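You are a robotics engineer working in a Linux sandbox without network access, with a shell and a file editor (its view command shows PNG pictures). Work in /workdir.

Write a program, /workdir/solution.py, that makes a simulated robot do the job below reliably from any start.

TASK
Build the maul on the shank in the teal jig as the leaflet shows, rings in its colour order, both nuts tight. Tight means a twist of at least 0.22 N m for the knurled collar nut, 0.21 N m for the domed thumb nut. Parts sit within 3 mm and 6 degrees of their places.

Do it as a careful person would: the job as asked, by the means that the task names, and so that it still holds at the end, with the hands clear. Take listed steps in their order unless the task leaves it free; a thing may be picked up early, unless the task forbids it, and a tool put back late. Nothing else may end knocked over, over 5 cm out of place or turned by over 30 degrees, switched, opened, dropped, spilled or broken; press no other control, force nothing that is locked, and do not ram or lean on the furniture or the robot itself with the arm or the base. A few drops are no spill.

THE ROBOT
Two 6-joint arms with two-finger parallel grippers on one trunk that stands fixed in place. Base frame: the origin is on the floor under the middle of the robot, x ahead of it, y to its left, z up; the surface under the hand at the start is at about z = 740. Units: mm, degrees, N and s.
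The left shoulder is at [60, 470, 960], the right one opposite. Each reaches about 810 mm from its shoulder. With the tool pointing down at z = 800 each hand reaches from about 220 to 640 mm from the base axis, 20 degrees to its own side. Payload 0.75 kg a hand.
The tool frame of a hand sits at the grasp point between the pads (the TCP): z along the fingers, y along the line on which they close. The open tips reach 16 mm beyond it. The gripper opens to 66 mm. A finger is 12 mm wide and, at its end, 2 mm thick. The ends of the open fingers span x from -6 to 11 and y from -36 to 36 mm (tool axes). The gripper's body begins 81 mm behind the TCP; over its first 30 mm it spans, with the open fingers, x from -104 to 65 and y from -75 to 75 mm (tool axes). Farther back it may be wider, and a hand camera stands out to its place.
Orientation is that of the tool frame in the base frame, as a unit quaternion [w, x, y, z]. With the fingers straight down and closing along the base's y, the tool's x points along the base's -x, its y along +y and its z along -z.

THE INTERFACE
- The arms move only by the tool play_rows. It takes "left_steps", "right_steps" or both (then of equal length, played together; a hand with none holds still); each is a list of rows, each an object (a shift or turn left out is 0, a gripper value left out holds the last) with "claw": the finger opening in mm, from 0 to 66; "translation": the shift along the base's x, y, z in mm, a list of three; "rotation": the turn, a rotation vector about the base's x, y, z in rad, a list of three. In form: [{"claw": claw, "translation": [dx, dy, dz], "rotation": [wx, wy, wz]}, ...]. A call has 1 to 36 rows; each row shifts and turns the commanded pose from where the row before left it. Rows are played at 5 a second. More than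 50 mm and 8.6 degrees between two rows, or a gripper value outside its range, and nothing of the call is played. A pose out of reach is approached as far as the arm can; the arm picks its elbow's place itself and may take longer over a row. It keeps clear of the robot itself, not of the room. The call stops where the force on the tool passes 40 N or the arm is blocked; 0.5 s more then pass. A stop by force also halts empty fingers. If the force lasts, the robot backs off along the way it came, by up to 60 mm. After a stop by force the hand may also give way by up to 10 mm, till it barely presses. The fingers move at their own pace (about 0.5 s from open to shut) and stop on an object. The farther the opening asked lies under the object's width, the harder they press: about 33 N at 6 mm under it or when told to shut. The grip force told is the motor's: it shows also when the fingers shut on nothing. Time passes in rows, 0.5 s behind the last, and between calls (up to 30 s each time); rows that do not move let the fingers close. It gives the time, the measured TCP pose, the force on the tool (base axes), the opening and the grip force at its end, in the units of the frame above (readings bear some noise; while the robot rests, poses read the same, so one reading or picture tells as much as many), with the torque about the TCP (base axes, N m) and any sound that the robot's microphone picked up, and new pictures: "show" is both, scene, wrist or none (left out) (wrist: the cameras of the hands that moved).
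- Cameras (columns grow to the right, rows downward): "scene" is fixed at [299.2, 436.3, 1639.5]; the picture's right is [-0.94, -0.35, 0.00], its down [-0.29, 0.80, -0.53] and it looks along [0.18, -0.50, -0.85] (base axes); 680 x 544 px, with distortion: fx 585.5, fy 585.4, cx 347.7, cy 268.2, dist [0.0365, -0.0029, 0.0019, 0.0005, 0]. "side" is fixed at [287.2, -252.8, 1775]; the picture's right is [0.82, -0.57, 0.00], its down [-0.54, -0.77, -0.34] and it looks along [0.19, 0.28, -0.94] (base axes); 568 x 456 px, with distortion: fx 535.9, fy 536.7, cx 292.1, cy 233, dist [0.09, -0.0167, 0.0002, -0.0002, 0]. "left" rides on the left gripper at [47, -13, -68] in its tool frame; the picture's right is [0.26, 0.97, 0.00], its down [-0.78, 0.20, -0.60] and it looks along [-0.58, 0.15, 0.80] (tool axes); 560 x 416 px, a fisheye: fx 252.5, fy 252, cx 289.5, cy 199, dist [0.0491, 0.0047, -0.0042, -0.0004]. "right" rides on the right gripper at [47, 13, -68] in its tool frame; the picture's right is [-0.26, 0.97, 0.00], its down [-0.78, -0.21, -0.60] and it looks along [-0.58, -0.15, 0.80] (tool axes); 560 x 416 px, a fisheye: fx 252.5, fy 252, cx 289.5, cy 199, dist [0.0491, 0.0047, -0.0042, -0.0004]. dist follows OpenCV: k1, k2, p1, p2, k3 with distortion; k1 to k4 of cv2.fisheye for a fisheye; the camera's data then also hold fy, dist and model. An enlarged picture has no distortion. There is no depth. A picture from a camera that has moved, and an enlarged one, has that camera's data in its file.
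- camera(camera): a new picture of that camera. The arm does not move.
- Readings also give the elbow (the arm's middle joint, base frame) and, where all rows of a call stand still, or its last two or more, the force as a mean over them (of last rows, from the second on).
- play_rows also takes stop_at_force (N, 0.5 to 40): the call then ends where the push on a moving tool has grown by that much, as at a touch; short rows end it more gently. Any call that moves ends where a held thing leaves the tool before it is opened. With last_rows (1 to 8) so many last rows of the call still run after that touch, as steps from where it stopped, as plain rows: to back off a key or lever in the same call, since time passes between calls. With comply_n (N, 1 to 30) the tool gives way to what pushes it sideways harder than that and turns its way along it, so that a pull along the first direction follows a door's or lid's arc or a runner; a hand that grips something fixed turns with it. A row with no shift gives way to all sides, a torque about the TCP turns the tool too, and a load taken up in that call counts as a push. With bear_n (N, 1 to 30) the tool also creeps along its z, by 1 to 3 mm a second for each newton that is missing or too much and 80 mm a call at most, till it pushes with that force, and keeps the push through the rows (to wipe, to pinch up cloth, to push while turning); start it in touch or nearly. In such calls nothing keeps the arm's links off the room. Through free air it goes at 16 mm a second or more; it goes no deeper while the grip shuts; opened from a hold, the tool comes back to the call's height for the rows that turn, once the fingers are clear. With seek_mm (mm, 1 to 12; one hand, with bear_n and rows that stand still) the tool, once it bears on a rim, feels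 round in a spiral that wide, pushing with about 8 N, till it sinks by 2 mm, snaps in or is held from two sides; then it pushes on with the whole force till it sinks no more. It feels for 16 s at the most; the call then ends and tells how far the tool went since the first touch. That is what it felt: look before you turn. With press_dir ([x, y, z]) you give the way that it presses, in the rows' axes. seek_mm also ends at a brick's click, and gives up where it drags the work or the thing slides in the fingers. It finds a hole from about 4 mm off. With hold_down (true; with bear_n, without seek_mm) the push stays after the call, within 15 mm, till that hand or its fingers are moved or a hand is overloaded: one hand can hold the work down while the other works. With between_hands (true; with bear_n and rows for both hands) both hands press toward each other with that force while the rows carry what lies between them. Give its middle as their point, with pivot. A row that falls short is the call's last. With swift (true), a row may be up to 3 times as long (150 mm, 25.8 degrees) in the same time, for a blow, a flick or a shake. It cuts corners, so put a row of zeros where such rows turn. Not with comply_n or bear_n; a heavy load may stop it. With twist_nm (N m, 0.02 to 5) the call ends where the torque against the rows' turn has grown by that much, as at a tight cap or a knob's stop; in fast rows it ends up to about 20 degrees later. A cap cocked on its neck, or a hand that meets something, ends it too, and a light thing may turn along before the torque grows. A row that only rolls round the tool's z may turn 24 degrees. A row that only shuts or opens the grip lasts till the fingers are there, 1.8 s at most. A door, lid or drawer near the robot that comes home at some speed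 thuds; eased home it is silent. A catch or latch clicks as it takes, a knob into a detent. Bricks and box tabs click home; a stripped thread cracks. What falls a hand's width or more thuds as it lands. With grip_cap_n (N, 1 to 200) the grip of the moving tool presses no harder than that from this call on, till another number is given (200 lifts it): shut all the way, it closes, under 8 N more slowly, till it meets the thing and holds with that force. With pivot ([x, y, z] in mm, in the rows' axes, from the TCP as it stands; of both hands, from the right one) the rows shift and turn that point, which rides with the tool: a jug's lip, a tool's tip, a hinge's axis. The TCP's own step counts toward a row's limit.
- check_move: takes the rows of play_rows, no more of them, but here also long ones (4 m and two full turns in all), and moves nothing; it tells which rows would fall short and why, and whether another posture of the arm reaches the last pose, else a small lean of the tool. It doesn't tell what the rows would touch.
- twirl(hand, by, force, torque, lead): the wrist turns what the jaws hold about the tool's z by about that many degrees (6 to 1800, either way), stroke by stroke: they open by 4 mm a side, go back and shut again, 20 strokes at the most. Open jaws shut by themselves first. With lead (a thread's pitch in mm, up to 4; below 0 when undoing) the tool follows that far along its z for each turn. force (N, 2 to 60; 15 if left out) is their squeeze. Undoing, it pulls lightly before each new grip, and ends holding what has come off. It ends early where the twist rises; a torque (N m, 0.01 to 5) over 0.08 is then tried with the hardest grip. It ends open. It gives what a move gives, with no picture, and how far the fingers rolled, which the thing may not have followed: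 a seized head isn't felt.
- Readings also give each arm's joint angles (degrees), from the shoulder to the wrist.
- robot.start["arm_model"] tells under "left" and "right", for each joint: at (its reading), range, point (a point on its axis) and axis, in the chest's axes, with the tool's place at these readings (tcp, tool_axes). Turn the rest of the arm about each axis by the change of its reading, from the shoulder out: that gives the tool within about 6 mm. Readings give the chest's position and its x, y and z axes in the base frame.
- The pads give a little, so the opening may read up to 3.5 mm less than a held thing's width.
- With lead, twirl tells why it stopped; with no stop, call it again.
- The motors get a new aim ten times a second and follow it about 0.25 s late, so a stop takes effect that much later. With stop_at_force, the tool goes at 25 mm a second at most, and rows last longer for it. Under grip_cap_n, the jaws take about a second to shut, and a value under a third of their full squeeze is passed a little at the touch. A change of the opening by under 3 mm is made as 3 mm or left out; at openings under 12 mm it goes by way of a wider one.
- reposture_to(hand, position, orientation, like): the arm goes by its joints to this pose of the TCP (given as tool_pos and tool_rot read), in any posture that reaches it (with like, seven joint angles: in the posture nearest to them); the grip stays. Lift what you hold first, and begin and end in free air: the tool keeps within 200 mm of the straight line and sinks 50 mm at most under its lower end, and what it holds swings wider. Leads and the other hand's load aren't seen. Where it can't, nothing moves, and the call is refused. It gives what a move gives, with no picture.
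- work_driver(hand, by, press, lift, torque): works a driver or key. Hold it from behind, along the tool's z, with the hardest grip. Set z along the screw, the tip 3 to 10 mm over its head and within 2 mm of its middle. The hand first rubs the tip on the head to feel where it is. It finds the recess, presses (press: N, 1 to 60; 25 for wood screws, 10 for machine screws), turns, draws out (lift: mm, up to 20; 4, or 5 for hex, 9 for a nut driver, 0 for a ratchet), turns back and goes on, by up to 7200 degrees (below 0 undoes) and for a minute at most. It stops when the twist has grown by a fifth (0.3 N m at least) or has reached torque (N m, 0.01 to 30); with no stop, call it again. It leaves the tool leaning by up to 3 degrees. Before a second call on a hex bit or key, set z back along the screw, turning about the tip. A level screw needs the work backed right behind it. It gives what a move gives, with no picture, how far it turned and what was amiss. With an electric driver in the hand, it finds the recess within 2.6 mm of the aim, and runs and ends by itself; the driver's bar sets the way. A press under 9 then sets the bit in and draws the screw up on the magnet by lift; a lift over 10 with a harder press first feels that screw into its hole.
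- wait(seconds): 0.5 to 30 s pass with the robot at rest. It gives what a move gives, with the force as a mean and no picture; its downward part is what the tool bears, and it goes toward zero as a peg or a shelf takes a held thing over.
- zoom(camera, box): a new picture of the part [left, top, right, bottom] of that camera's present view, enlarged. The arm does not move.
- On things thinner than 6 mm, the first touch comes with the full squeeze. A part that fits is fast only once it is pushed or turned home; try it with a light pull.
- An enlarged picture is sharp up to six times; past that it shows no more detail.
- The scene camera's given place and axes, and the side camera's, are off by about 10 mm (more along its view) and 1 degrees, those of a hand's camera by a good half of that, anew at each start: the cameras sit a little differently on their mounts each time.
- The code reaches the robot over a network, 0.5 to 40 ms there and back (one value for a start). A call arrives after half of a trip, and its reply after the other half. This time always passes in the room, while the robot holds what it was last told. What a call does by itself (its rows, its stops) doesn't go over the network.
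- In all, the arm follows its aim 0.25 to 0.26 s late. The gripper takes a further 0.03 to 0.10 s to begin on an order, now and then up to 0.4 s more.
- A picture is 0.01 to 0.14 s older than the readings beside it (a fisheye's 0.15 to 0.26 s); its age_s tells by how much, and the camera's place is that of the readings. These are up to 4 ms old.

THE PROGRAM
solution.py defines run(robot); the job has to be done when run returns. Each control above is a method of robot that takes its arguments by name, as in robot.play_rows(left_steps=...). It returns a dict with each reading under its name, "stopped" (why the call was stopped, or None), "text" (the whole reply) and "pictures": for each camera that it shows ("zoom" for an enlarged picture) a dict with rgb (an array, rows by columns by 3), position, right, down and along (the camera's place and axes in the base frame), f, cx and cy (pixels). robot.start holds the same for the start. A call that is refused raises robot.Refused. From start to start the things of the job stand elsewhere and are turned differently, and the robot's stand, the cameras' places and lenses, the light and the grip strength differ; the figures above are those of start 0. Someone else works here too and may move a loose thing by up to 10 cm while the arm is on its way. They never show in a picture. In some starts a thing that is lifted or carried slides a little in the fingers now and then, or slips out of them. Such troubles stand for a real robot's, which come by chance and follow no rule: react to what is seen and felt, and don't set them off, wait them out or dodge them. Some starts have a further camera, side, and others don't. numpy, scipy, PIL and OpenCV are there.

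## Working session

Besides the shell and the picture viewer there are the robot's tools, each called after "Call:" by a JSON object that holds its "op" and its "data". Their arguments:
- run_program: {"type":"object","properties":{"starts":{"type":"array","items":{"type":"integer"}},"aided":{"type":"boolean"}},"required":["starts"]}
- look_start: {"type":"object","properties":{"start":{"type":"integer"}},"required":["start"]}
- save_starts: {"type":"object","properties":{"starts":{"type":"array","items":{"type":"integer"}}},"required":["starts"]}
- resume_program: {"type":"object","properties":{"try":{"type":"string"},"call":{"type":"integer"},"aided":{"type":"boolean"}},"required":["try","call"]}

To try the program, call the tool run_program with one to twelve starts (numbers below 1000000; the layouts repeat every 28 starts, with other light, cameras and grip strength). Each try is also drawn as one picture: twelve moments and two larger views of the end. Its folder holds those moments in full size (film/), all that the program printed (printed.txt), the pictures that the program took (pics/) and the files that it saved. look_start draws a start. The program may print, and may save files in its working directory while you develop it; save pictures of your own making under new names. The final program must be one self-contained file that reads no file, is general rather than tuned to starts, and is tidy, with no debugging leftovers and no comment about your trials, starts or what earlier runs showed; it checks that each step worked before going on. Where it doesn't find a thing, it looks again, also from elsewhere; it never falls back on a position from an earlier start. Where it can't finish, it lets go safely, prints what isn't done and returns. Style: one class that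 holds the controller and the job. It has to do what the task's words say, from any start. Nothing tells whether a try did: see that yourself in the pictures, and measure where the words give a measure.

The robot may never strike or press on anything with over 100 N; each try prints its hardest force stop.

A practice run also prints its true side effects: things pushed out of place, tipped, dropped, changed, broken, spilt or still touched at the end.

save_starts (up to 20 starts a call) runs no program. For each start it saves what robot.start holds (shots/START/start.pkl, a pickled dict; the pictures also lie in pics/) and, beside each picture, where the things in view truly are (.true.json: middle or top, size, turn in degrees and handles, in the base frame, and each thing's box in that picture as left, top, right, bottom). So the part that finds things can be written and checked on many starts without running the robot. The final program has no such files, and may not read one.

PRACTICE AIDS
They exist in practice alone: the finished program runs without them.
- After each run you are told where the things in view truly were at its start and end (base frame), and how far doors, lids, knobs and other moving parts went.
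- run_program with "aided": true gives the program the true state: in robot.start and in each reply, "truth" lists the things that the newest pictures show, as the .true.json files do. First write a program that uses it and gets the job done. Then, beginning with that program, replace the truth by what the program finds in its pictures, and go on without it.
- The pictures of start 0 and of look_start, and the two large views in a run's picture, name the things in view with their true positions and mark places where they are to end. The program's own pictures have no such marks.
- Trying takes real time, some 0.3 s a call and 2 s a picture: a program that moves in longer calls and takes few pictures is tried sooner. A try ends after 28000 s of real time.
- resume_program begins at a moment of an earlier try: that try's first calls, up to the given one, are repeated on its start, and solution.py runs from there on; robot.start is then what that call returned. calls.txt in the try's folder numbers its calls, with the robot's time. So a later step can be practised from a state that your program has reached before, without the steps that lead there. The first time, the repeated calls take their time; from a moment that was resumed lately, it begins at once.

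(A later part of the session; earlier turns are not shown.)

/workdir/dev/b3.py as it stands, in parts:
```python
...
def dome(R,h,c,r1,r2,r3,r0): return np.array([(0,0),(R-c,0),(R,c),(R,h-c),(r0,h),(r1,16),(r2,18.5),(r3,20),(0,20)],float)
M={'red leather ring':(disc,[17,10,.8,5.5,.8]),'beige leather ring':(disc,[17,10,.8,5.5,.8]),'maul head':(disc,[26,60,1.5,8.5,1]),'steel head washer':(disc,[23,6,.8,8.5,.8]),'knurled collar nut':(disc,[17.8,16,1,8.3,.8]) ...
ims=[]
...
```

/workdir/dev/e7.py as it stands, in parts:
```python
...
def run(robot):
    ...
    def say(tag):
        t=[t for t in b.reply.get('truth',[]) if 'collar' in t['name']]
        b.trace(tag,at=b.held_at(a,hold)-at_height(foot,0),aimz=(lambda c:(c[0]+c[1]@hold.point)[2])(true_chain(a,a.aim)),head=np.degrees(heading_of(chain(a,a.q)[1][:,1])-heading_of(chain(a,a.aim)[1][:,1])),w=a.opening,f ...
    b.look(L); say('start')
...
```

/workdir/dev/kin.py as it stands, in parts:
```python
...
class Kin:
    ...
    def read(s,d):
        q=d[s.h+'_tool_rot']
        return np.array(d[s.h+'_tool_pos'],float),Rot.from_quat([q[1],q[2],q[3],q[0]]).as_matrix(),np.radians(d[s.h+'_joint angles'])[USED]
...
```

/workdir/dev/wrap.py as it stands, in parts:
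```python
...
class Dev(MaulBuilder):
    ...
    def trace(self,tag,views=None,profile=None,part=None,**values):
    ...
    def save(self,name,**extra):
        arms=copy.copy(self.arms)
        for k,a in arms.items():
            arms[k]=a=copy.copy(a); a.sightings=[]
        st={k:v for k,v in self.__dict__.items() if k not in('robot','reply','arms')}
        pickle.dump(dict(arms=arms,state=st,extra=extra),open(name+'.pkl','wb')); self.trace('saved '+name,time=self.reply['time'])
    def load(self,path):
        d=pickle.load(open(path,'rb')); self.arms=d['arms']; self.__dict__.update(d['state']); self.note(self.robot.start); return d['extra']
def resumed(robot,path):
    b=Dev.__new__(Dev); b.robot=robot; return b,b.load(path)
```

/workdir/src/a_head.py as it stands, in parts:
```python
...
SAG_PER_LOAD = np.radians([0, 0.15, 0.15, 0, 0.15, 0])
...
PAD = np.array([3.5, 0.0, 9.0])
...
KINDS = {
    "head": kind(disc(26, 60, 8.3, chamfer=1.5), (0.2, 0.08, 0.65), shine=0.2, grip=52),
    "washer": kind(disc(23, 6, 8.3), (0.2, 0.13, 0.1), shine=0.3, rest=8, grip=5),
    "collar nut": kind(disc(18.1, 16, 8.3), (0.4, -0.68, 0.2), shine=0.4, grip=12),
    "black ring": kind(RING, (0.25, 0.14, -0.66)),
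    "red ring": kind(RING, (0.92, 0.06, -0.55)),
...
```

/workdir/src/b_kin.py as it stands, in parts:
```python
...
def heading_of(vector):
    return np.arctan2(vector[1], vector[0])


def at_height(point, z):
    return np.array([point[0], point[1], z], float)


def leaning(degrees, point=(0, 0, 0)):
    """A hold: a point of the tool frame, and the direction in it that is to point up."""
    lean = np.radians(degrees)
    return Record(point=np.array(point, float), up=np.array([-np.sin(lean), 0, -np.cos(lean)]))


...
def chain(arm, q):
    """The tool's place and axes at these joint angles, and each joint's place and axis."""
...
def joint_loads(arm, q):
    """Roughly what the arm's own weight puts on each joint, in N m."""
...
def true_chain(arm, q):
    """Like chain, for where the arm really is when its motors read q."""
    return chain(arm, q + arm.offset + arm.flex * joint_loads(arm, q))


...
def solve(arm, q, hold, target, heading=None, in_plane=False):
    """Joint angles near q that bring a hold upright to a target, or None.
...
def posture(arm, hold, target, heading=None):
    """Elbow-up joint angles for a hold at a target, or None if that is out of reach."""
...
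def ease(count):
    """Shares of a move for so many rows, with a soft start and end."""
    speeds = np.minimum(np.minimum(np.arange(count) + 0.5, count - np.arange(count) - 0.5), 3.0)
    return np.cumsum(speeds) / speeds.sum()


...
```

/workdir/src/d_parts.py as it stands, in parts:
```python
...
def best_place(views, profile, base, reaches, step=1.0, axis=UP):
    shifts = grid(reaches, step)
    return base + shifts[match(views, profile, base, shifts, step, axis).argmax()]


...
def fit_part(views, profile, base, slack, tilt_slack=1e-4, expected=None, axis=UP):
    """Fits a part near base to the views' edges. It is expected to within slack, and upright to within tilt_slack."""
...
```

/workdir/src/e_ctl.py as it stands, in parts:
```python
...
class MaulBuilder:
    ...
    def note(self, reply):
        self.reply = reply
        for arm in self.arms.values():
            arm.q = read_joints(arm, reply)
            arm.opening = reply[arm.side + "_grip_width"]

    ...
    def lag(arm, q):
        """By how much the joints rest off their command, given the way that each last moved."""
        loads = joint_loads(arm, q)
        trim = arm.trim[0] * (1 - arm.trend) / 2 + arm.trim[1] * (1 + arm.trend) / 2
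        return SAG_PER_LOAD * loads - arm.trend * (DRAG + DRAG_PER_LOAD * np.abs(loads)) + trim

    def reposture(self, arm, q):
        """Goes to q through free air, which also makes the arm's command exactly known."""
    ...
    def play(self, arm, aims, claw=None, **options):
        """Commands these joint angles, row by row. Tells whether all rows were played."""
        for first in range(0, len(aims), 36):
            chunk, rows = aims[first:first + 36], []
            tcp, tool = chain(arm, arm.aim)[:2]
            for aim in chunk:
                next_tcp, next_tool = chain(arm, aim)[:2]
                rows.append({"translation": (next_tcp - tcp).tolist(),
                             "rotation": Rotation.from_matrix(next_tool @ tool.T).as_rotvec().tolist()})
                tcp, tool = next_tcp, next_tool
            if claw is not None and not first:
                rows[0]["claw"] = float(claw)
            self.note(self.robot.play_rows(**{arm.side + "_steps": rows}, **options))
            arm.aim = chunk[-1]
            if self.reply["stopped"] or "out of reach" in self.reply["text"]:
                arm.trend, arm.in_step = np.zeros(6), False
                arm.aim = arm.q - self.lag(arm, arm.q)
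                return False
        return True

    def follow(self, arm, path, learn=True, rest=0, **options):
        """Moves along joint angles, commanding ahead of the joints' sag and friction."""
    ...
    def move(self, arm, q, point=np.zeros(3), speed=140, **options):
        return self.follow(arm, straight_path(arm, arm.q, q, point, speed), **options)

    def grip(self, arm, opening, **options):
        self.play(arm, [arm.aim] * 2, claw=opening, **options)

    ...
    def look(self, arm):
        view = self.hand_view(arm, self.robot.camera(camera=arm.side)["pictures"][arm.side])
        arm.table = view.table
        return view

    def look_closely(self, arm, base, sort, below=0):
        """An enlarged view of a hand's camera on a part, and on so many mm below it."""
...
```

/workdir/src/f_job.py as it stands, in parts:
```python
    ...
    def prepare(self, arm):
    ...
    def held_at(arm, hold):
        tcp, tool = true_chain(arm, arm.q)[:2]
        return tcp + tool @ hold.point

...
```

View /workdir/dev/m.png

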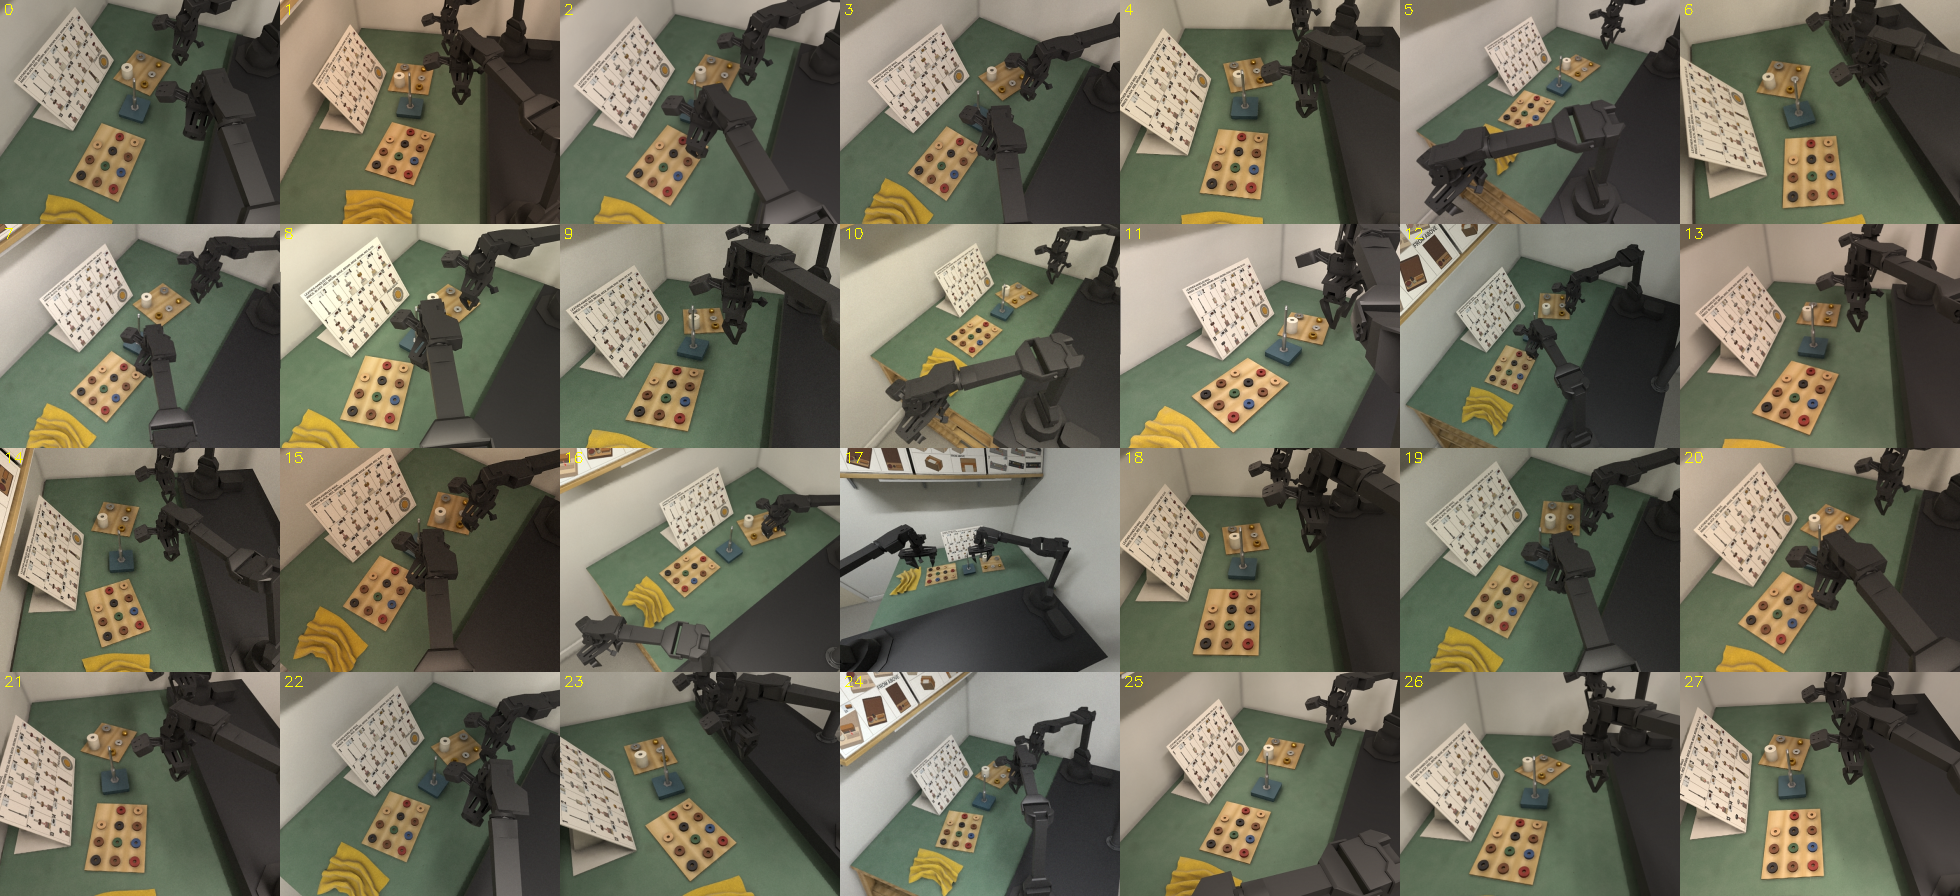

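```bash
cd /workdir && awk '$2>410 && $2<442' runs/015_start5/calls.txt; cat runs/015_start5/printed.txt | tail -5; for s in 3 4 6; do grep -E "stroke n=(16|17|18|19|20)|ODD" runs/015_start$s/trace.txt | cut -c1-220; done
```

```text
193 413.9 s play_rows
194 415.9 s play_rows
195 420.5 s play_rows
196 421.8 s play_rows
197 426.4 s play_rows
198 428.3 s play_rows
199 432.9 s play_rows
200 434.4 s play_rows
201 439.0 s play_rows
202 440.9 s play_rows
    hold,centre=b.thread(arm,hold,sort,b.top+{'collar nut':10,'thumb nut':6,'washer':5}.get(name,2))
                ~~~~~~~~^^^^^^^^^^^^^^^^^^^^^^^^^^^^^^^^^^^^^^^^^^^^^^^^^^^^^^^^^^^^^^^^^^^^^^^^^^^^
  File "solution.py", line 832, in thread
    raise RuntimeError("blocked")
RuntimeError: blocked
437 stroke n=16 swing=60 miss=[-0.93 1.67 -4.58] w=34.50 ff=22.30 F=[-8.60 -8.80 3.20] T=[-0.07 -0.02 0.09] lagq=[0.14 -0.10 -1.87] truth=[519.00 -82.00 841.00 -92.00]
449 stroke n=17 swing=60 miss=[-0.79 0.28 -4.31] w=34.20 ff=22.20 F=[-8.60 -8.40 1.50] T=[-0.08 -0.03 0.14] lagq=[0.12 0.05 -1.68] truth=[520.00 -81.00 840.00 147.00]
460 stroke n=18 swing=60 miss=[-6.81 3.34 -5.36] w=33.90 ff=20.90 F=[-4.10 -6.50 0.50] T=[0.18 -0.08 0.18] lagq=[-0.21 -0.56 -1.35] truth=[514.00 -80.00 839.00 79.00]
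472 stroke n=19 swing=60 miss=[-5.77 2.21 -13.40] w=9.30 ff=21.90 F=[-7.50 -7.50 7.70] T=[-0.12 0.06 0.07] lagq=[-0.55 -0.16 -1.94] truth=[518.00 -81.00 839.00 80.00]
482 ODD text=stopped in row 15 (right hand): the held thing left the tool; the commanded pose is now the measured one
482 stroke n=20 swing=60 miss=[15.99 -12.53 3.45] w=0.00 ff=17.20 F=[3.50 5.40 0.50] T=[-0.07 0.00 0.00] lagq=[0.00 0.11 0.00] truth=[526.00 -66.00 841.00 69.00]
433 stroke n=16 swing=60 miss=[3.62 -1.59 0.21] w=34.50 ff=21.70 F=[-2.60 -3.50 0.80] T=[0.32 -0.30 0.17] lagq=[-0.28 -1.20 1.16] truth=[514.00 -81.00 840.00 -64.00]
445 stroke n=17 swing=60 miss=[3.55 -1.61 -1.17] w=34.50 ff=22.40 F=[-2.80 -4.00 0.20] T=[0.27 -0.26 0.15] lagq=[-0.47 -1.46 0.90] truth=[514.00 -81.00 840.00 176.00]
456 stroke n=18 swing=60 miss=[9.68 -4.83 0.64] w=34.00 ff=21.20 F=[-5.40 -6.00 1.50] T=[0.00 -0.07 0.12] lagq=[-0.39 -1.11 0.54] truth=[515.00 -80.00 839.00 106.00]
467 ODD text=stopped in row 18 (right hand): the held thing left the tool; the commanded pose is now the measured one
467 stroke n=19 swing=60 miss=[18.88 -13.54 1.87] w=0.00 ff=17.50 F=[0.40 2.80 0.30] T=[-0.12 0.06 -0.05] lagq=[0.00 -0.08 0.00] truth=[520.00 -80.00 840.00 108.00]
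445 stroke n=16 swing=60 miss=[-2.89 1.68 4.88] w=34.40 ff=19.50 F=[-4.40 -8.20 -0.90] T=[0.06 -0.13 0.16] lagq=[-0.24 -0.20 -0.11] truth=[515.00 -80.00 840.00 -95.00]
457 stroke n=17 swing=60 miss=[-4.65 2.47 4.12] w=34.40 ff=18.70 F=[-3.60 -7.30 0.60] T=[0.13 -0.11 0.16] lagq=[-0.39 -0.43 -0.14] truth=[514.00 -79.00 840.00 148.00]
469 stroke n=18 swing=60 miss=[-12.30 7.14 2.59] w=31.40 ff=18.50 F=[-1.40 -7.10 -0.40] T=[0.09 -0.47 0.33] lagq=[-0.90 -0.60 -0.43] truth=[513.00 -81.00 839.00 68.00]
481 ODD text=stopped in row 20 (right hand): the held thing left the tool; the commanded pose is now the measured one
481 stroke n=19 swing=60 miss=[-20.73 13.32 -6.30] w=4.10 ff=18.60 F=[0.50 1.80 1.80] T=[-0.12 -0.06 -0.10] lagq=[0.00 0.19 0.00] truth=[514.00 -85.00 840.00 62.00]
493 ODD text=stopped in row 16 (right hand): the held thing left the tool; the commanded pose is now the measured one
493 stroke n=20 swing=60 miss=[-14.81 8.76 -8.09] w=4.40 ff=18.90 F=[1.10 1.10 -0.80] T=[-0.15 -0.13 -0.12] lagq=[0.00 0.21 0.00] truth=[509.00 -87.00 839.00 57.00]
```

```bash
cd /workdir && python3 - <<'E'
s=open('src/e_ctl.py').read()
s=s.replace('''rows.append({"translation": (next_tcp - tcp).tolist(),''','''rows.append({"translation": (next_tcp.round(1) - tcp.round(1)).tolist(),''')
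open('src/e_ctl.py','w').write(s)
E
cat > dev/e9.py <<'E'
def swing_of(arm,centre):
    tool=true_chain(arm,arm.q)[1]
    return np.degrees(np.angle(np.exp(1j*(heading_of(tool[:,1])-np.pi/2-heading_of(centre-arm.shoulder)))))
def arc(arm,hold,target,last,step=7.5):
    first=swing_of(arm,target)
    o=heading_of(target-arm.shoulder); q=arm.q; path=[]
    for s in ease(int(np.ceil(abs(last-first)/step))+3):
        q=solve(arm,q,hold,target,o+np.radians(first+s*(last-first))); path.append(q)
    return path
def run(robot):
    b,x=resumed(robot,'/workdir/runs/015_start5/s2.pkl')
    a=b.arms['right']; sort=KINDS['collar nut']
    hold=leaning(a.lean,PAD); hold.point-=(sort.grip+1)*hold.up
    centre=at_height(b.shank,833.5)
    def say(tag):
        r=b.reply; t=[t['centre']+[t['yaw']] for t in r.get('truth',[]) if t['name'] in('knurled collar nut','maul jig','maul shank')]
        b.trace(tag,swing=swing_of(a,centre),miss=centre-b.held_at(a,hold),w=a.opening,ff=r['right_finger_force'],F=r['right_contact_force'],T=r['right_torque'],truth=t)
    def resync():
        trend=a.trend.copy(); aim=a.q-b.lag(a,a.q); tcp,tool=chain(a,aim)[:2]
        try:
            b.note(robot.reposture_to(hand='right',position=tcp.tolist(),orientation=np.roll(Rotation.from_matrix(tool).as_quat(),1).tolist(),like=np.insert(np.degrees(aim),2,0).tolist()))
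            a.aim=aim; say('resync')
        except robot.Refused as e: b.trace('refused',e=str(e))
    say('start'); a.trend=np.zeros(6); a.trim[:]=0; a.aim=a.q-b.lag(a,a.q)
    b.grip(a,48); say('open'); resync()
    for n in range(6):
        b.follow(a,arc(a,hold,centre,60),learn=False); say('back')
        view=b.look_closely(a,centre,sort)
        nut=fit_part([view],sort.profile,best_place([view],sort.profile,centre,(5,5,8)),3,0.03)
        b.trace('nut',[view],sort.profile,nut,off=nut.base-centre,z=nut.base[2]); centre[2]=nut.base[2]
        b.grip(a,0,grip_cap_n=20); say('shut')
        ok=b.follow(a,arc(a,hold,centre,-60),learn=False,twist_nm=0.15); say('turned')
        if not ok:
            b.note(robot.wait(seconds=1)); say('waited')
        b.grip(a,48); say('open')
        if not ok: resync(); 
        if not ok and centre[2]<833.2: break
    b.save('tight',centre=centre)
    for tw in (0.22,0.28,0.34,0.4,0.5):
        b.follow(a,arc(a,hold,centre,15),learn=False); b.look(a); say('back')
        b.grip(a,0,grip_cap_n=200); say('shut')
        ok=b.follow(a,arc(a,hold,centre,-12,1.0),learn=False,twist_nm=tw); say(f'tight {tw}')
        b.grip(a,48); say('open'); resync()
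E
dev/mk e9
```

```text
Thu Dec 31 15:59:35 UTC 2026
```

Call:
{"op": "resume_program", "data": {"try": "015_start5", "call": 197, "aided": true}}

```text
start 5: the program ran to its end; ended at 550 s after 54 calls; force stops 0; side effects: none; picture: runs/017_start5/film.png
truly, at the start (base frame, mm): maul head middle [579.0, -272.0, 776.0], turned 81.0 degrees; steel head washer middle [560.0, -398.0, 757.0], turned 81.0 degrees; black leather ring middle [561.0, 135.0, 751.0], turned 96.0 degrees; red leather ring middle [482.0, 257.0, 751.0], turned 96.0 degrees; brown leather ring middle [620.0, 206.0, 751.0], turned 96.0 degrees; beige leather ring middle [502.0, 63.0, 751.0], turned 96.0 degrees; brown leather ring middle [547.0, 264.0, 751.0], turned 96.0 degrees; beige leather ring middle [627.0, 142.0, 751.0], turned 96.0 degrees; brown leather ring middle [495.0, 128.0, 751.0], turned 96.0 degrees; red leather ring middle [568.0, 70.0, 751.0], turned 96.0 degrees; black leather ring middle [613.0, 271.0, 751.0], turned 96.0 degrees; pommel ring middle [471.0, -316.0, 750.0], turned 81.0 degrees; knurled collar nut middle [482.0, -245.0, 754.0], turned 81.0 degrees; domed thumb nut middle [461.0, -385.0, 756.0], turned 81.0 degrees; maul shank middle [515.0, -80.0, 856.0], turned -90.0 degrees; maul jig middle [515.0, -80.0, 752.0], turned -90.0 degrees
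truly, at the end (base frame, mm): maul head middle [514.0, -81.0, 795.0], turned 96.0 degrees; steel head washer middle [515.0, -80.0, 828.0], turned 107.0 degrees; black leather ring middle [561.0, 135.0, 751.0], turned 96.0 degrees; red leather ring middle [482.0, 257.0, 751.0], turned 96.0 degrees; brown leather ring middle [620.0, 206.0, 751.0], turned 96.0 degrees; beige leather ring middle [502.0, 63.0, 751.0], turned 96.0 degrees; brown leather ring middle [547.0, 264.0, 751.0], turned 96.0 degrees; beige leather ring middle [627.0, 142.0, 751.0], turned 96.0 degrees; brown leather ring middle [495.0, 128.0, 751.0], turned 96.0 degrees; red leather ring middle [568.0, 70.0, 751.0], turned 96.0 degrees; black leather ring middle [613.0, 271.0, 751.0], turned 96.0 degrees; pommel ring middle [471.0, -316.0, 750.0], turned 81.0 degrees; knurled collar nut middle [515.0, -80.0, 839.0], turned 81.0 degrees; domed thumb nut middle [461.0, -385.0, 756.0], turned 81.0 degrees; maul shank middle [515.0, -81.0, 856.0], turned -92.0 degrees; maul jig middle [515.0, -80.0, 752.0], turned -91.0 degrees
```

```bash
cd /workdir; cat runs/017_start5/trace.txt | sed 's/\.00//g' | cut -c1-260
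```

```text
426 start swing=-59.42 miss=[-0.79 -0.21 -5.79] w=34.40 ff=19.50 F=[-8.60 -9.30 2.70] T=[-0.05 0.04 0.15] truth=[516 -80 841 147 516 -80 856 -91 515 -80 752 -90]
428 open swing=-59.46 miss=[-0.95 -0.04 -6] w=48.40 ff=0 F=[-2.30 -2.80 -0.30] T=[0.17 0 0.09] truth=[515 -80 841 146 515 -80 856 -91 515 -80 752 -90]
429 resync swing=-59.43 miss=[-0.33 -0.24 -5.67] w=48.40 ff=0.10 F=[-1.90 -4.10 -1.30] T=[0.06 -0.06 0.08] truth=[515 -80 841 146 515 -80 856 -91 515 -80 752 -90]
433 back swing=60 miss=[0.19 -1.21 -1.40] w=48.40 ff=0 F=[-9.20 -5 0.80] T=[0.09 -0.11 -0.11] truth=[515 -80 841 146 515 -80 856 -91 515 -80 752 -90]
433 nut off=[-0.03 -0.52 1.44] z=834.94 score=0.61 share=1 tilt=[-0.03 -0.11] #14
435 shut swing=60.61 miss=[-0.58 -0.87 0.62] w=34.40 ff=19.80 F=[-8.60 -4.40 -0.30] T=[0.15 -0.21 -0.12] truth=[516 -80 841 146 516 -80 856 -91 515 -80 752 -90]
442 turned swing=-59.53 miss=[0.16 0.07 0.94] w=34.40 ff=20 F=[-2.30 -5.90 -0.60] T=[0.05 -0.03 0.14] truth=[514 -79 841 26 514 -79 856 -91 515 -80 752 -90]
444 open swing=-59.52 miss=[-0.13 -0 0.69] w=48.40 ff=0 F=[-1.30 -2.70 -1] T=[0.12 -0.02 0.06] truth=[515 -80 841 26 515 -80 856 -91 515 -80 752 -90]
448 back swing=59.82 miss=[-1.14 -0.59 -0.41] w=48.40 ff=0.10 F=[-6.90 -3 1.20] T=[0.07 -0.10 -0.12] truth=[515 -80 841 26 515 -80 856 -91 515 -80 752 -90]
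448 nut off=[0.13 -0.65 -0.72] z=834.22 score=0.61 share=1 tilt=[-0.06 -0.14] #15
450 shut swing=60.30 miss=[-1 -0.95 -1.88] w=34.40 ff=18.90 F=[-9.40 -3.90 0.40] T=[0.18 -0.16 -0.12] truth=[516 -80 841 26 516 -79 856 -91 515 -80 752 -90]
458 turned swing=-59.45 miss=[-0.71 0.39 -1.08] w=34.40 ff=19.90 F=[-5.60 -8.30 2.20] T=[0.03 0.01 0.17] truth=[515 -80 840 -94 515 -80 856 -92 515 -80 752 -90]
460 open swing=-59.46 miss=[-0.87 0.63 -1.40] w=48.40 ff=0.10 F=[-2.40 -2.80 0.30] T=[0.19 -0.03 0.05] truth=[515 -80 840 -94 515 -80 856 -92 515 -80 752 -90]
464 back swing=59.97 miss=[-0.59 -0.91 -0.85] w=48.40 ff=0.10 F=[-8.50 -5.30 1] T=[0.10 -0.11 -0.12] truth=[515 -80 840 -94 515 -80 856 -92 515 -80 752 -90]
464 nut off=[-0.05 -0.40 -0.61] z=833.61 score=0.59 share=1 tilt=[0.01 -0.10] #16
466 shut swing=60.21 miss=[-0.82 -1.12 -1.08] w=34.40 ff=19.40 F=[0.90 -0.30 3.20] T=[-0.16 0.12 0.07] truth=[516 -80 840 -94 516 -80 856 -91 515 -80 752 -90]
470 turned swing=-59.40 miss=[-0.93 0.52 -0.25] w=34.40 ff=19.80 F=[-5.30 -7.50 1.50] T=[-0.02 -0.05 0.19] truth=[515 -80 839 146 515 -80 856 -92 515 -80 752 -90]
472 open swing=-59.54 miss=[-1.09 0.65 -0.54] w=48.40 ff=0.10 F=[-0.90 -2 0.20] T=[0.15 0 0.09] truth=[515 -80 839 146 515 -80 856 -92 515 -80 752 -90]
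477 back swing=60.03 miss=[-0.38 -0.18 -0.62] w=48.40 ff=0.10 F=[-8.20 -4.40 -0.10] T=[0.09 -0.12 -0.15] truth=[515 -80 839 146 515 -80 856 -92 515 -80 752 -90]
477 nut off=[0.10 -0.50 -0.72] z=832.89 score=0.58 share=1 tilt=[-0.10 -0.10] #17
478 shut swing=60.43 miss=[-0.55 -0.07 -0.87] w=34.40 ff=20.20 F=[-7.90 -4.10 -0.10] T=[0.17 -0.21 -0.13] truth=[515 -80 839 146 516 -80 856 -91 515 -80 752 -90]
483 ODD text=stopped in row 11 (right hand): the torque grew by the amount asked; the commanded pose is now the measured one
483 turned swing=3.90 miss=[-0.62 -0.27 -0.48] w=34.40 ff=20.50 F=[-0.50 1.40 -1.30] T=[-0.02 -0.15 -0.03] truth=[516 -80 839 91 516 -80 856 -88 515 -80 752 -90]
484 waited swing=3.93 miss=[-0.72 -0.08 -0.46] w=34.40 ff=20.40 F=[0.20 0.80 -0.20] T=[-0.09 -0.14 -0.02] truth=[516 -80 839 91 516 -80 856 -88 515 -80 752 -90]
486 open swing=3.93 miss=[-0.09 1.18 0.04] w=48.40 ff=0.10 F=[-4.30 -3.90 -0.40] T=[0.15 -0.10 -0.03] truth=[515 -80 839 91 515 -80 856 -88 515 -80 752 -90]
486 resync swing=3.94 miss=[0.08 1.26 0.09] w=48.40 ff=0 F=[-0.70 -0.20 -0.60] T=[0.13 -0.14 -0.01] truth=[515 -80 839 91 515 -80 856 -88 515 -80 752 -90]
486 saved tight time=486.20
488 back swing=15.12 miss=[-0.66 -0.66 -1.02] w=48.40 ff=0 F=[-6.40 -3.10 0.70] T=[0.09 -0.18 -0.03] truth=[515 -80 839 91 515 -80 856 -88 515 -80 752 -90]
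489 shut swing=15.33 miss=[-0.62 -0.72 -1.05] w=35 ff=33.20 F=[-3.50 -2.70 2.50] T=[-0.13 0.22 0.06] truth=[515 -80 839 91 515 -80 856 -88 515 -80 752 -90]
496 tight 0.22 swing=-10.35 miss=[-1.96 -1.34 -1.24] w=34.80 ff=31.80 F=[-0.60 -4.30 -0.70] T=[0.30 -0.06 0.58] truth=[514 -80 839 84 514 -80 856 -93 515 -80 752 -91]
497 open swing=-10.36 miss=[-1.41 -1.84 -0.96] w=47.60 ff=0 F=[1 2.80 0.20] T=[-0.19 0.05 -0.05] truth=[515 -80 839 84 515 -80 856 -92 515 -80 752 -91]
498 resync swing=-10.35 miss=[-1.40 -1.91 -0.97] w=47.60 ff=0.10 F=[-3 -4.40 1.70] T=[-0.08 0.06 -0.05] truth=[515 -80 839 84 515 -80 856 -92 515 -80 752 -91]
500 back swing=15.29 miss=[-1.33 -0.58 -0.58] w=47.60 ff=0.10 F=[-5.90 -3.40 0.90] T=[0.06 -0.15 -0.05] truth=[515 -80 839 84 515 -80 856 -92 515 -80 752 -91]
501 shut swing=15.38 miss=[-1.01 -0.86 -0.64] w=35.20 ff=33.10 F=[-6 -3.90 0.60] T=[0.16 -0.21 -0.11] truth=[515 -80 839 84 515 -80 856 -92 515 -80 752 -91]
509 tight 0.28 swing=-10.21 miss=[-1.10 -0.62 -1.04] w=34.80 ff=31.70 F=[-5.10 -5.30 0.90] T=[0.25 0.03 0.49] truth=[514 -80 839 83 514 -80 856 -93 515 -80 752 -91]
511 open swing=-10.24 miss=[-0.57 -1.04 -0.93] w=47.80 ff=0 F=[0.90 1.20 0.90] T=[-0.17 0.06 -0.04] truth=[515 -80 839 83 515 -80 856 -92 515 -80 752 -91]
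512 resync swing=-10.24 miss=[-0.57 -1.04 -0.93] w=47.80 ff=0.10 F=[-4.40 -3 1.60] T=[-0.12 0.09 -0.05] truth=[515 -80 839 83 515 -80 856 -92 515 -80 752 -91]
513 back swing=15.03 miss=[-1.33 -0.32 -0.45] w=47.80 ff=0.10 F=[-6 -4.40 0.90] T=[0.05 -0.19 -0.02] truth=[515 -80 839 83 515 -80 856 -92 515 -80 752 -91]
515 shut swing=15.49 miss=[-1.44 -0.65 -0.72] w=35.20 ff=33.30 F=[-5.30 -4.50 1.70] T=[0.02 -0.28 -0.08] truth=[515 -81 839 84 515 -81 856 -92 515 -80 752 -91]
521 tight 0.34 swing=-10.21 miss=[-1.65 -1.05 -0.58] w=34.80 ff=31.20 F=[-1.20 -3.20 -1.70] T=[0.38 0.05 0.67] truth=[514 -80 839 82 514 -80 856 -93 515 -80 752 -91]
523 open swing=-10.24 miss=[-1.12 -1.50 -0.72] w=47.60 ff=0.10 F=[0.80 1.30 0.40] T=[-0.15 0.02 0.01] truth=[515 -80 839 83 515 -80 856 -92 515 -80 752 -91]
524 resync swing=-10.25 miss=[-1.02 -1.53 -0.66] w=47.60 ff=0.10 F=[-3.60 -3.70 1.50] T=[-0.06 0.05 -0.08] truth=[515 -80 839 83 515 -80 856 -92 515 -80 752 -91]
526 back swing=14.98 miss=[-1.20 0.37 -0.75] w=47.60 ff=0 F=[-5.70 -5.20 1.30] T=[0.09 -0.11 -0.04] truth=[515 -80 839 83 515 -80 856 -92 515 -80 752 -91]
527 shut swing=15.51 miss=[-1.09 -0.48 -1.03] w=35.20 ff=33.10 F=[-2.50 -1.90 3.20] T=[0.08 -0.09 0.04] truth=[515 -80 839 83 516 -80 856 -92 515 -80 752 -91]
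534 tight 0.4 swing=-10.09 miss=[-1.53 -0.78 -1.17] w=34.60 ff=31.40 F=[-0.40 -3.70 -0.20] T=[0.34 0.05 0.63] truth=[514 -80 839 81 514 -80 856 -93 515 -80 752 -91]
535 open swing=-12.21 miss=[-1.10 -0.63 -1.17] w=47.60 ff=0 F=[-4.90 -5.20 0.30] T=[0.10 -0.14 0.05] truth=[515 -80 839 82 515 -80 856 -92 515 -80 752 -91]
535 resync swing=-12.31 miss=[-1.49 -1.42 -2.54] w=47.60 ff=0.10 F=[-5.10 -4.40 1.60] T=[0.14 -0.17 0.08] truth=[515 -80 839 82 515 -80 856 -92 515 -80 752 -91]
537 back swing=14.84 miss=[-0.94 -0.25 -0.96] w=47.60 ff=0.10 F=[-6.50 -4.10 1.30] T=[0.05 -0.21 -0.02] truth=[515 -80 839 82 515 -80 856 -92 515 -80 752 -91]
538 shut swing=14.92 miss=[-0.62 -0.36 -0.81] w=35.20 ff=32.80 F=[-3.20 -2.80 2.20] T=[-0.16 0.20 0.11] truth=[515 -81 839 82 515 -81 856 -92 515 -80 752 -91]
548 ODD text=stopped in row 29 (right hand): the torque grew by the amount asked; the commanded pose is now the measured one
548 tight 0.5 swing=-9.63 miss=[-1.50 -0.86 -0.81] w=34.60 ff=33.30 F=[2.80 2.40 -1.70] T=[0.28 0.29 0.30] truth=[514 -80 839 81 514 -80 856 -93 515 -80 752 -91]
549 open swing=-9.76 miss=[-1.15 -1.19 -0.67] w=47.60 ff=0 F=[0.90 2.70 -0.70] T=[-0.13 0.07 -0.02] truth=[515 -80 839 81 515 -81 856 -92 515 -80 752 -91]
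550 resync swing=-9.64 miss=[-0.53 -1.35 -0.42] w=47.60 ff=0 F=[-2.90 -3.50 -0.50] T=[0.14 -0.12 0.03] truth=[515 -80 839 81 515 -81 856 -92 515 -80 752 -91]
```

```bash
cd /workdir && grep -h -E " (pick|down|grip|over|seat|tip) " runs/015_start5/trace.txt | sed 's/\.00//g' | cut -c1-120 | sed -n 1,75p
```

```text
140 pick off=[0.41 -1.15 0.67] colour=0.49 score=0.77 share=1 tilt=[-0.21 -0.11] #0 #1
144 down miss=[0.18 -0.22 0.27]
145 grip width=51.20 miss=[-0.40 -0.76 0.30]
152 tip off=[-0.93 -1.29 0.71]
154 over miss=[-0.16 -0.76 2.22]
155 over miss=[1.25 -0.05 0.40]
156 over miss=[0.86 -0.24 0.36]
157 over miss=[0.84 -0.25 -0.84]
176 seat off=[-0.99 -0.60 1.42] score=0.60 share=1 tilt=[-0.12 -0.28] #6
182 pick off=[-0.29 -0.82 0.57] colour=0.81 score=0.74 share=1 tilt=[-0.23 0.03] #7 #8
186 down miss=[0.15 0.77 0]
187 grip width=43.60 miss=[-1.56 0.72 -1.03]
194 tip off=[-0.14 -1.35 0.80]
196 over miss=[0.38 -1.82 1.75]
198 over miss=[-0.54 -0 0.47]
212 seat off=[-1.06 -0.49 1.50] score=0.56 share=1 tilt=[-0.14 -0.34] #13
218 pick off=[0.62 -0.55 0.68] colour=0.45 score=0.74 share=1 tilt=[0 0.01] #14 #15
222 down miss=[-0.67 1.28 -0.56]
223 grip width=34.80 miss=[-0.79 0.95 -0.40]
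230 tip off=[-0.42 -1.45 0.65]
232 over miss=[-0.81 -0.02 -0.80]
233 over miss=[-0.55 0.70 -0.42]
234 over miss=[-0.91 1.41 1.03]
235 over miss=[-0.99 0.73 -0.13]
522 seat off=[-1.45 -0.50 2.03] score=0.58 share=1 tilt=[-0.03 -0.24] #26
531 pick off=[0.50 -1.63 1.13] colour=1.84 score=0.68 share=1 tilt=[-0.01 0.20] #27 #28
535 down miss=[0.78 0.22 -0.01]
536 grip width=32.80 miss=[0.32 1.06 -0.25]
544 tip off=[-0.38 0.08 0.04]
546 over miss=[1.03 -1.65 1.46]
547 over miss=[0.12 0.10 0.14]
560 seat off=[0.68 1.80 -0.29] score=0.49 share=1 tilt=[-0.16 0.15] #33
566 pick off=[-0.54 0.74 -0.15] colour=1.77 score=0.70 share=1 tilt=[0.10 0.08] #34 #35
570 down miss=[-1.02 0.22 -0.48]
571 grip width=32.80 miss=[-1.61 1.29 -0.53]
579 tip off=[-1.15 0.75 0.21]
581 over miss=[0.49 -0.57 8.74]
582 over miss=[0.22 -0.48 1.95]
595 seat off=[0.01 1.50 0.03] score=0.56 share=1 tilt=[-0.01 0.04] #40
600 pick off=[-0.63 -0.82 0.51] colour=1.91 score=0.68 share=1 tilt=[0.14 0.16] #41 #42
604 down miss=[-0.52 0.15 -0.17]
605 grip width=32.80 miss=[-0.92 0.30 -0.24]
613 tip off=[-1.21 0.74 0.15]
615 over miss=[1.04 -2.16 7.45]
616 over miss=[-1.49 0.77 0.51]
618 over miss=[2.17 -1.86 0.64]
619 over miss=[1.29 -0.90 1.24]
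630 seat off=[0.86 1.36 -10.47] score=0.42 share=1 tilt=[0.38 -0.31] #47
635 pick off=[-2.83 0.57 0.13] colour=0.63 score=0.57 share=1 tilt=[0.17 0.16] #48 #49
639 down miss=[0.24 0.85 0.06]
640 grip width=32.20 miss=[-0.13 1.12 -0.15]
648 tip off=[-1.51 0.76 0.17]
650 over miss=[1.74 0.87 1.62]
651 over miss=[2.83 -1.11 4.21]
652 over miss=[1.19 -0.58 1.23]
654 over miss=[0.56 0.13 0.45]
664 seat off=[0.76 1.27 -9.43] score=0.33 share=1 tilt=[-0.31 0.29] #54
669 pick off=[-3.16 -0.41 -0.01] colour=1.19 score=0.69 share=1 tilt=[0.21 0.17] #55 #56
674 down miss=[-1.62 0.46 0.09]
675 grip width=31.80 miss=[-0.86 1.48 0.31]
683 tip off=[-1.14 0.93 0.20]
685 over miss=[-0.26 -1.69 7.64]
686 over miss=[-0.75 0.10 -5.92]
687 over miss=[0.72 -0.28 -1.52]
689 over miss=[0.81 0.11 1.49]
698 seat off=[-0.22 1.28 -10.13] score=0.40 share=1 tilt=[0.45 -0.72] #61
704 pick off=[-0.56 1.86 1.09] colour=1.88 score=0.59 share=1 tilt=[0.05 0.04] #62 #63
708 down miss=[-1.14 -0.76 0.18]
709 grip width=31.80 miss=[-1.11 -0.26 0.12]
717 tip off=[-1.29 1.01 0.22]
719 over miss=[1.31 -3.72 2.84]
720 over miss=[0.26 -2.33 3.23]
721 over miss=[-0.87 -1.50 1.49]
722 over miss=[-0.28 -0.15 0.80]
732 seat off=[0.46 1.13 -9.97] score=0.41 share=1 tilt=[-0.50 0.55] #68
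```

```bash
cd /workdir && cat > dev/e10.py <<'E'
def run(robot):
    b=Dev(robot); log={}
    for a in b.arms.values(): b.prepare(a)
    for a in b.arms.values():
        hold=leaning(48 if a.side=='left' else 35,PAD); c=np.array([505,-75,1000.])
        q0=posture(a,hold,c); b.move(a,q0); b.reposture(a,q0); base=q0-SAG_PER_LOAD*joint_loads(a,q0)
        L=[]; 
        seq=list(np.arange(0,1.3,0.15))+list(np.arange(1.2,-1.25,-0.1))+list(np.arange(-1.2,1.25,0.2))+list(np.arange(1.2,-1.25,-0.6))+[1.2,-1.2]
        for d in seq:
            b.play(a,[base+np.radians(d)*np.array([0.4,1,-0.8,0.4,0.4,0.5])]); L.append((a.aim-base,a.q-q0))
        log[a.side]=(np.degrees(L),joint_loads(a,q0))
        b.move(a,a.home)
    pickle.dump(log,open('log.pkl','wb'))
E
dev/mk e10
```

```text
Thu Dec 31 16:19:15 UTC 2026
```

Call:
{"op": "run_program", "data": {"starts": [3,5], "aided": true}}

```text
start 3: the program ran to its end; ended at 98 s after 116 calls; force stops 0; side effects: none; picture: runs/018_start3/film.png
truly, at the start (base frame, mm): maul head middle [594.0, -329.0, 776.0], turned 70.0 degrees; steel head washer middle [551.0, -449.0, 757.0], turned 70.0 degrees; black leather ring middle [517.0, 133.0, 751.0], turned 90.0 degrees; red leather ring middle [452.0, 263.0, 751.0], turned 90.0 degrees; brown leather ring middle [584.0, 197.0, 751.0], turned 90.0 degrees; beige leather ring middle [451.0, 68.0, 751.0], turned 90.0 degrees; brown leather ring middle [518.0, 263.0, 751.0], turned 90.0 degrees; beige leather ring middle [583.0, 132.0, 751.0], turned 90.0 degrees; brown leather ring middle [451.0, 133.0, 751.0], turned 90.0 degrees; red leather ring middle [517.0, 68.0, 751.0], turned 90.0 degrees; black leather ring middle [584.0, 262.0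, 751.0], turned 90.0 degrees; pommel ring middle [479.0, -352.0, 750.0], turned 70.0 degrees; knurled collar nut middle [503.0, -284.0, 754.0], turned 70.0 degrees; domed thumb nut middle [456.0, -418.0, 756.0], turned 70.0 degrees; maul shank middle [515.0, -80.0, 856.0], turned -90.0 degrees; blue leather ring middle [452.0, 198.0, 751.0], turned 90.0 degrees
truly, at the end (base frame, mm): maul head middle [594.0, -329.0, 776.0], turned 70.0 degrees; steel head washer middle [551.0, -449.0, 757.0], turned 70.0 degrees; black leather ring middle [517.0, 133.0, 751.0], turned 90.0 degrees; red leather ring middle [452.0, 263.0, 751.0], turned 90.0 degrees; brown leather ring middle [584.0, 197.0, 751.0], turned 90.0 degrees; beige leather ring middle [451.0, 68.0, 751.0], turned 90.0 degrees; brown leather ring middle [518.0, 263.0, 751.0], turned 90.0 degrees; beige leather ring middle [583.0, 132.0, 751.0], turned 90.0 degrees; brown leather ring middle [451.0, 133.0, 751.0], turned 90.0 degrees; red leather ring middle [517.0, 68.0, 751.0], turned 90.0 degrees; black leather ring middle [584.0, 262.0, 751.0], turned 90.0 degrees; pommel ring middle [479.0, -352.0, 750.0], turned 70.0 degrees; knurled collar nut middle [503.0, -284.0, 754.0], turned 70.0 degrees; domed thumb nut middle [456.0, -418.0, 756.0], turned 70.0 degrees; blue leather ring middle [452.0, 198.0, 751.0], turned 90.0 degrees; green leather ring middle [518.0, 198.0, 751.0], turned 90.0 degrees

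start 5: the program ran to its end; ended at 100 s after 116 calls; force stops 0; side effects: none; picture: runs/018_start5/film.png
truly, at the start (base frame, mm): maul head middle [579.0, -272.0, 776.0], turned 81.0 degrees; steel head washer middle [560.0, -398.0, 757.0], turned 81.0 degrees; black leather ring middle [561.0, 135.0, 751.0], turned 96.0 degrees; red leather ring middle [482.0, 257.0, 751.0], turned 96.0 degrees; brown leather ring middle [620.0, 206.0, 751.0], turned 96.0 degrees; beige leather ring middle [502.0, 63.0, 751.0], turned 96.0 degrees; brown leather ring middle [547.0, 264.0, 751.0], turned 96.0 degrees; beige leather ring middle [627.0, 142.0, 751.0], turned 96.0 degrees; brown leather ring middle [495.0, 128.0, 751.0], turned 96.0 degrees; red leather ring middle [568.0, 70.0, 751.0], turned 96.0 degrees; black leather ring middle [613.0, 271.0, 751.0], turned 96.0 degrees; pommel ring middle [471.0, -316.0, 750.0], turned 81.0 degrees; knurled collar nut middle [482.0, -245.0, 754.0], turned 81.0 degrees; domed thumb nut middle [461.0, -385.0, 756.0], turned 81.0 degrees; maul shank middle [515.0, -80.0, 856.0], turned -90.0 degrees; maul jig middle [515.0, -80.0, 752.0], turned -90.0 degrees
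truly, at the end (base frame, mm): maul head middle [579.0, -272.0, 776.0], turned 81.0 degrees; steel head washer middle [560.0, -398.0, 757.0], turned 81.0 degrees; black leather ring middle [561.0, 135.0, 751.0], turned 96.0 degrees; red leather ring middle [482.0, 257.0, 751.0], turned 96.0 degrees; brown leather ring middle [620.0, 206.0, 751.0], turned 96.0 degrees; beige leather ring middle [502.0, 63.0, 751.0], turned 96.0 degrees; brown leather ring middle [547.0, 264.0, 751.0], turned 96.0 degrees; beige leather ring middle [627.0, 142.0, 751.0], turned 96.0 degrees; brown leather ring middle [495.0, 128.0, 751.0], turned 96.0 degrees; red leather ring middle [568.0, 70.0, 751.0], turned 96.0 degrees; black leather ring middle [613.0, 271.0, 751.0], turned 96.0 degrees; pommel ring middle [471.0, -316.0, 750.0], turned 81.0 degrees; knurled collar nut middle [482.0, -245.0, 754.0], turned 81.0 degrees; domed thumb nut middle [461.0, -385.0, 756.0], turned 81.0 degrees; blue leather ring middle [489.0, 192.0, 751.0], turned 96.0 degrees; maul parts board middle [521.0, -324.0, 748.0], turned -99.0 degrees
```

```bash
cd /workdir && python3 - <<'E'
import pickle,numpy as np,cv2,glob
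im=np.full((4*230,6*260,3),255,np.uint8); r=0
for f in sorted(glob.glob('runs/018_*/log.pkl')):
    log=pickle.load(open(f,'rb'))
    for side,(L,loads) in log.items():
        print(f,side,loads.round(2))
        for j in range(6):
            k=100/np.abs(L[:,0,j]).max(); o=np.array([j*260+130,r*230+115])
            cv2.line(im,(o[0]-110,o[1]),(o[0]+110,o[1]),(200,200,200)); cv2.line(im,(o[0],o[1]-110),(o[0],o[1]+110),(200,200,200)); cv2.line(im,(o[0]-100,o[1]+100),(o[0]+100,o[1]-100),(220,220,220))
            p=(o+k*L[:,:,j]*[1,-1]).astype(int)
            for i in range(1,len(p)):
                c=(255,0,0) if i<9 else (0,0,255) if i<34 else (0,150,0) if i<47 else (0,0,0)
                if i<47: cv2.line(im,tuple(p[i-1]),tuple(p[i]),c)
                cv2.circle(im,tuple(p[i]),2,c,-1)
            cv2.putText(im,f'{side} j{j} +-{100/k:.2f}',(o[0]-120,o[1]-95),0,0.45,(0,0,0))
        r+=1
cv2.imwrite('dev/m.png',im)
E
```

```text
runs/018_start3/log.pkl left [ 0.    8.65  4.06  0.    0.61 -0.  ]
runs/018_start3/log.pkl right [ 0.    7.24  3.94  0.    0.52 -0.  ]
runs/018_start5/log.pkl left [ 0.    8.65  4.06 -0.    0.61 -0.  ]
runs/018_start5/log.pkl right [ 0.    7.23  3.94 -0.    0.52 -0.  ]
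```

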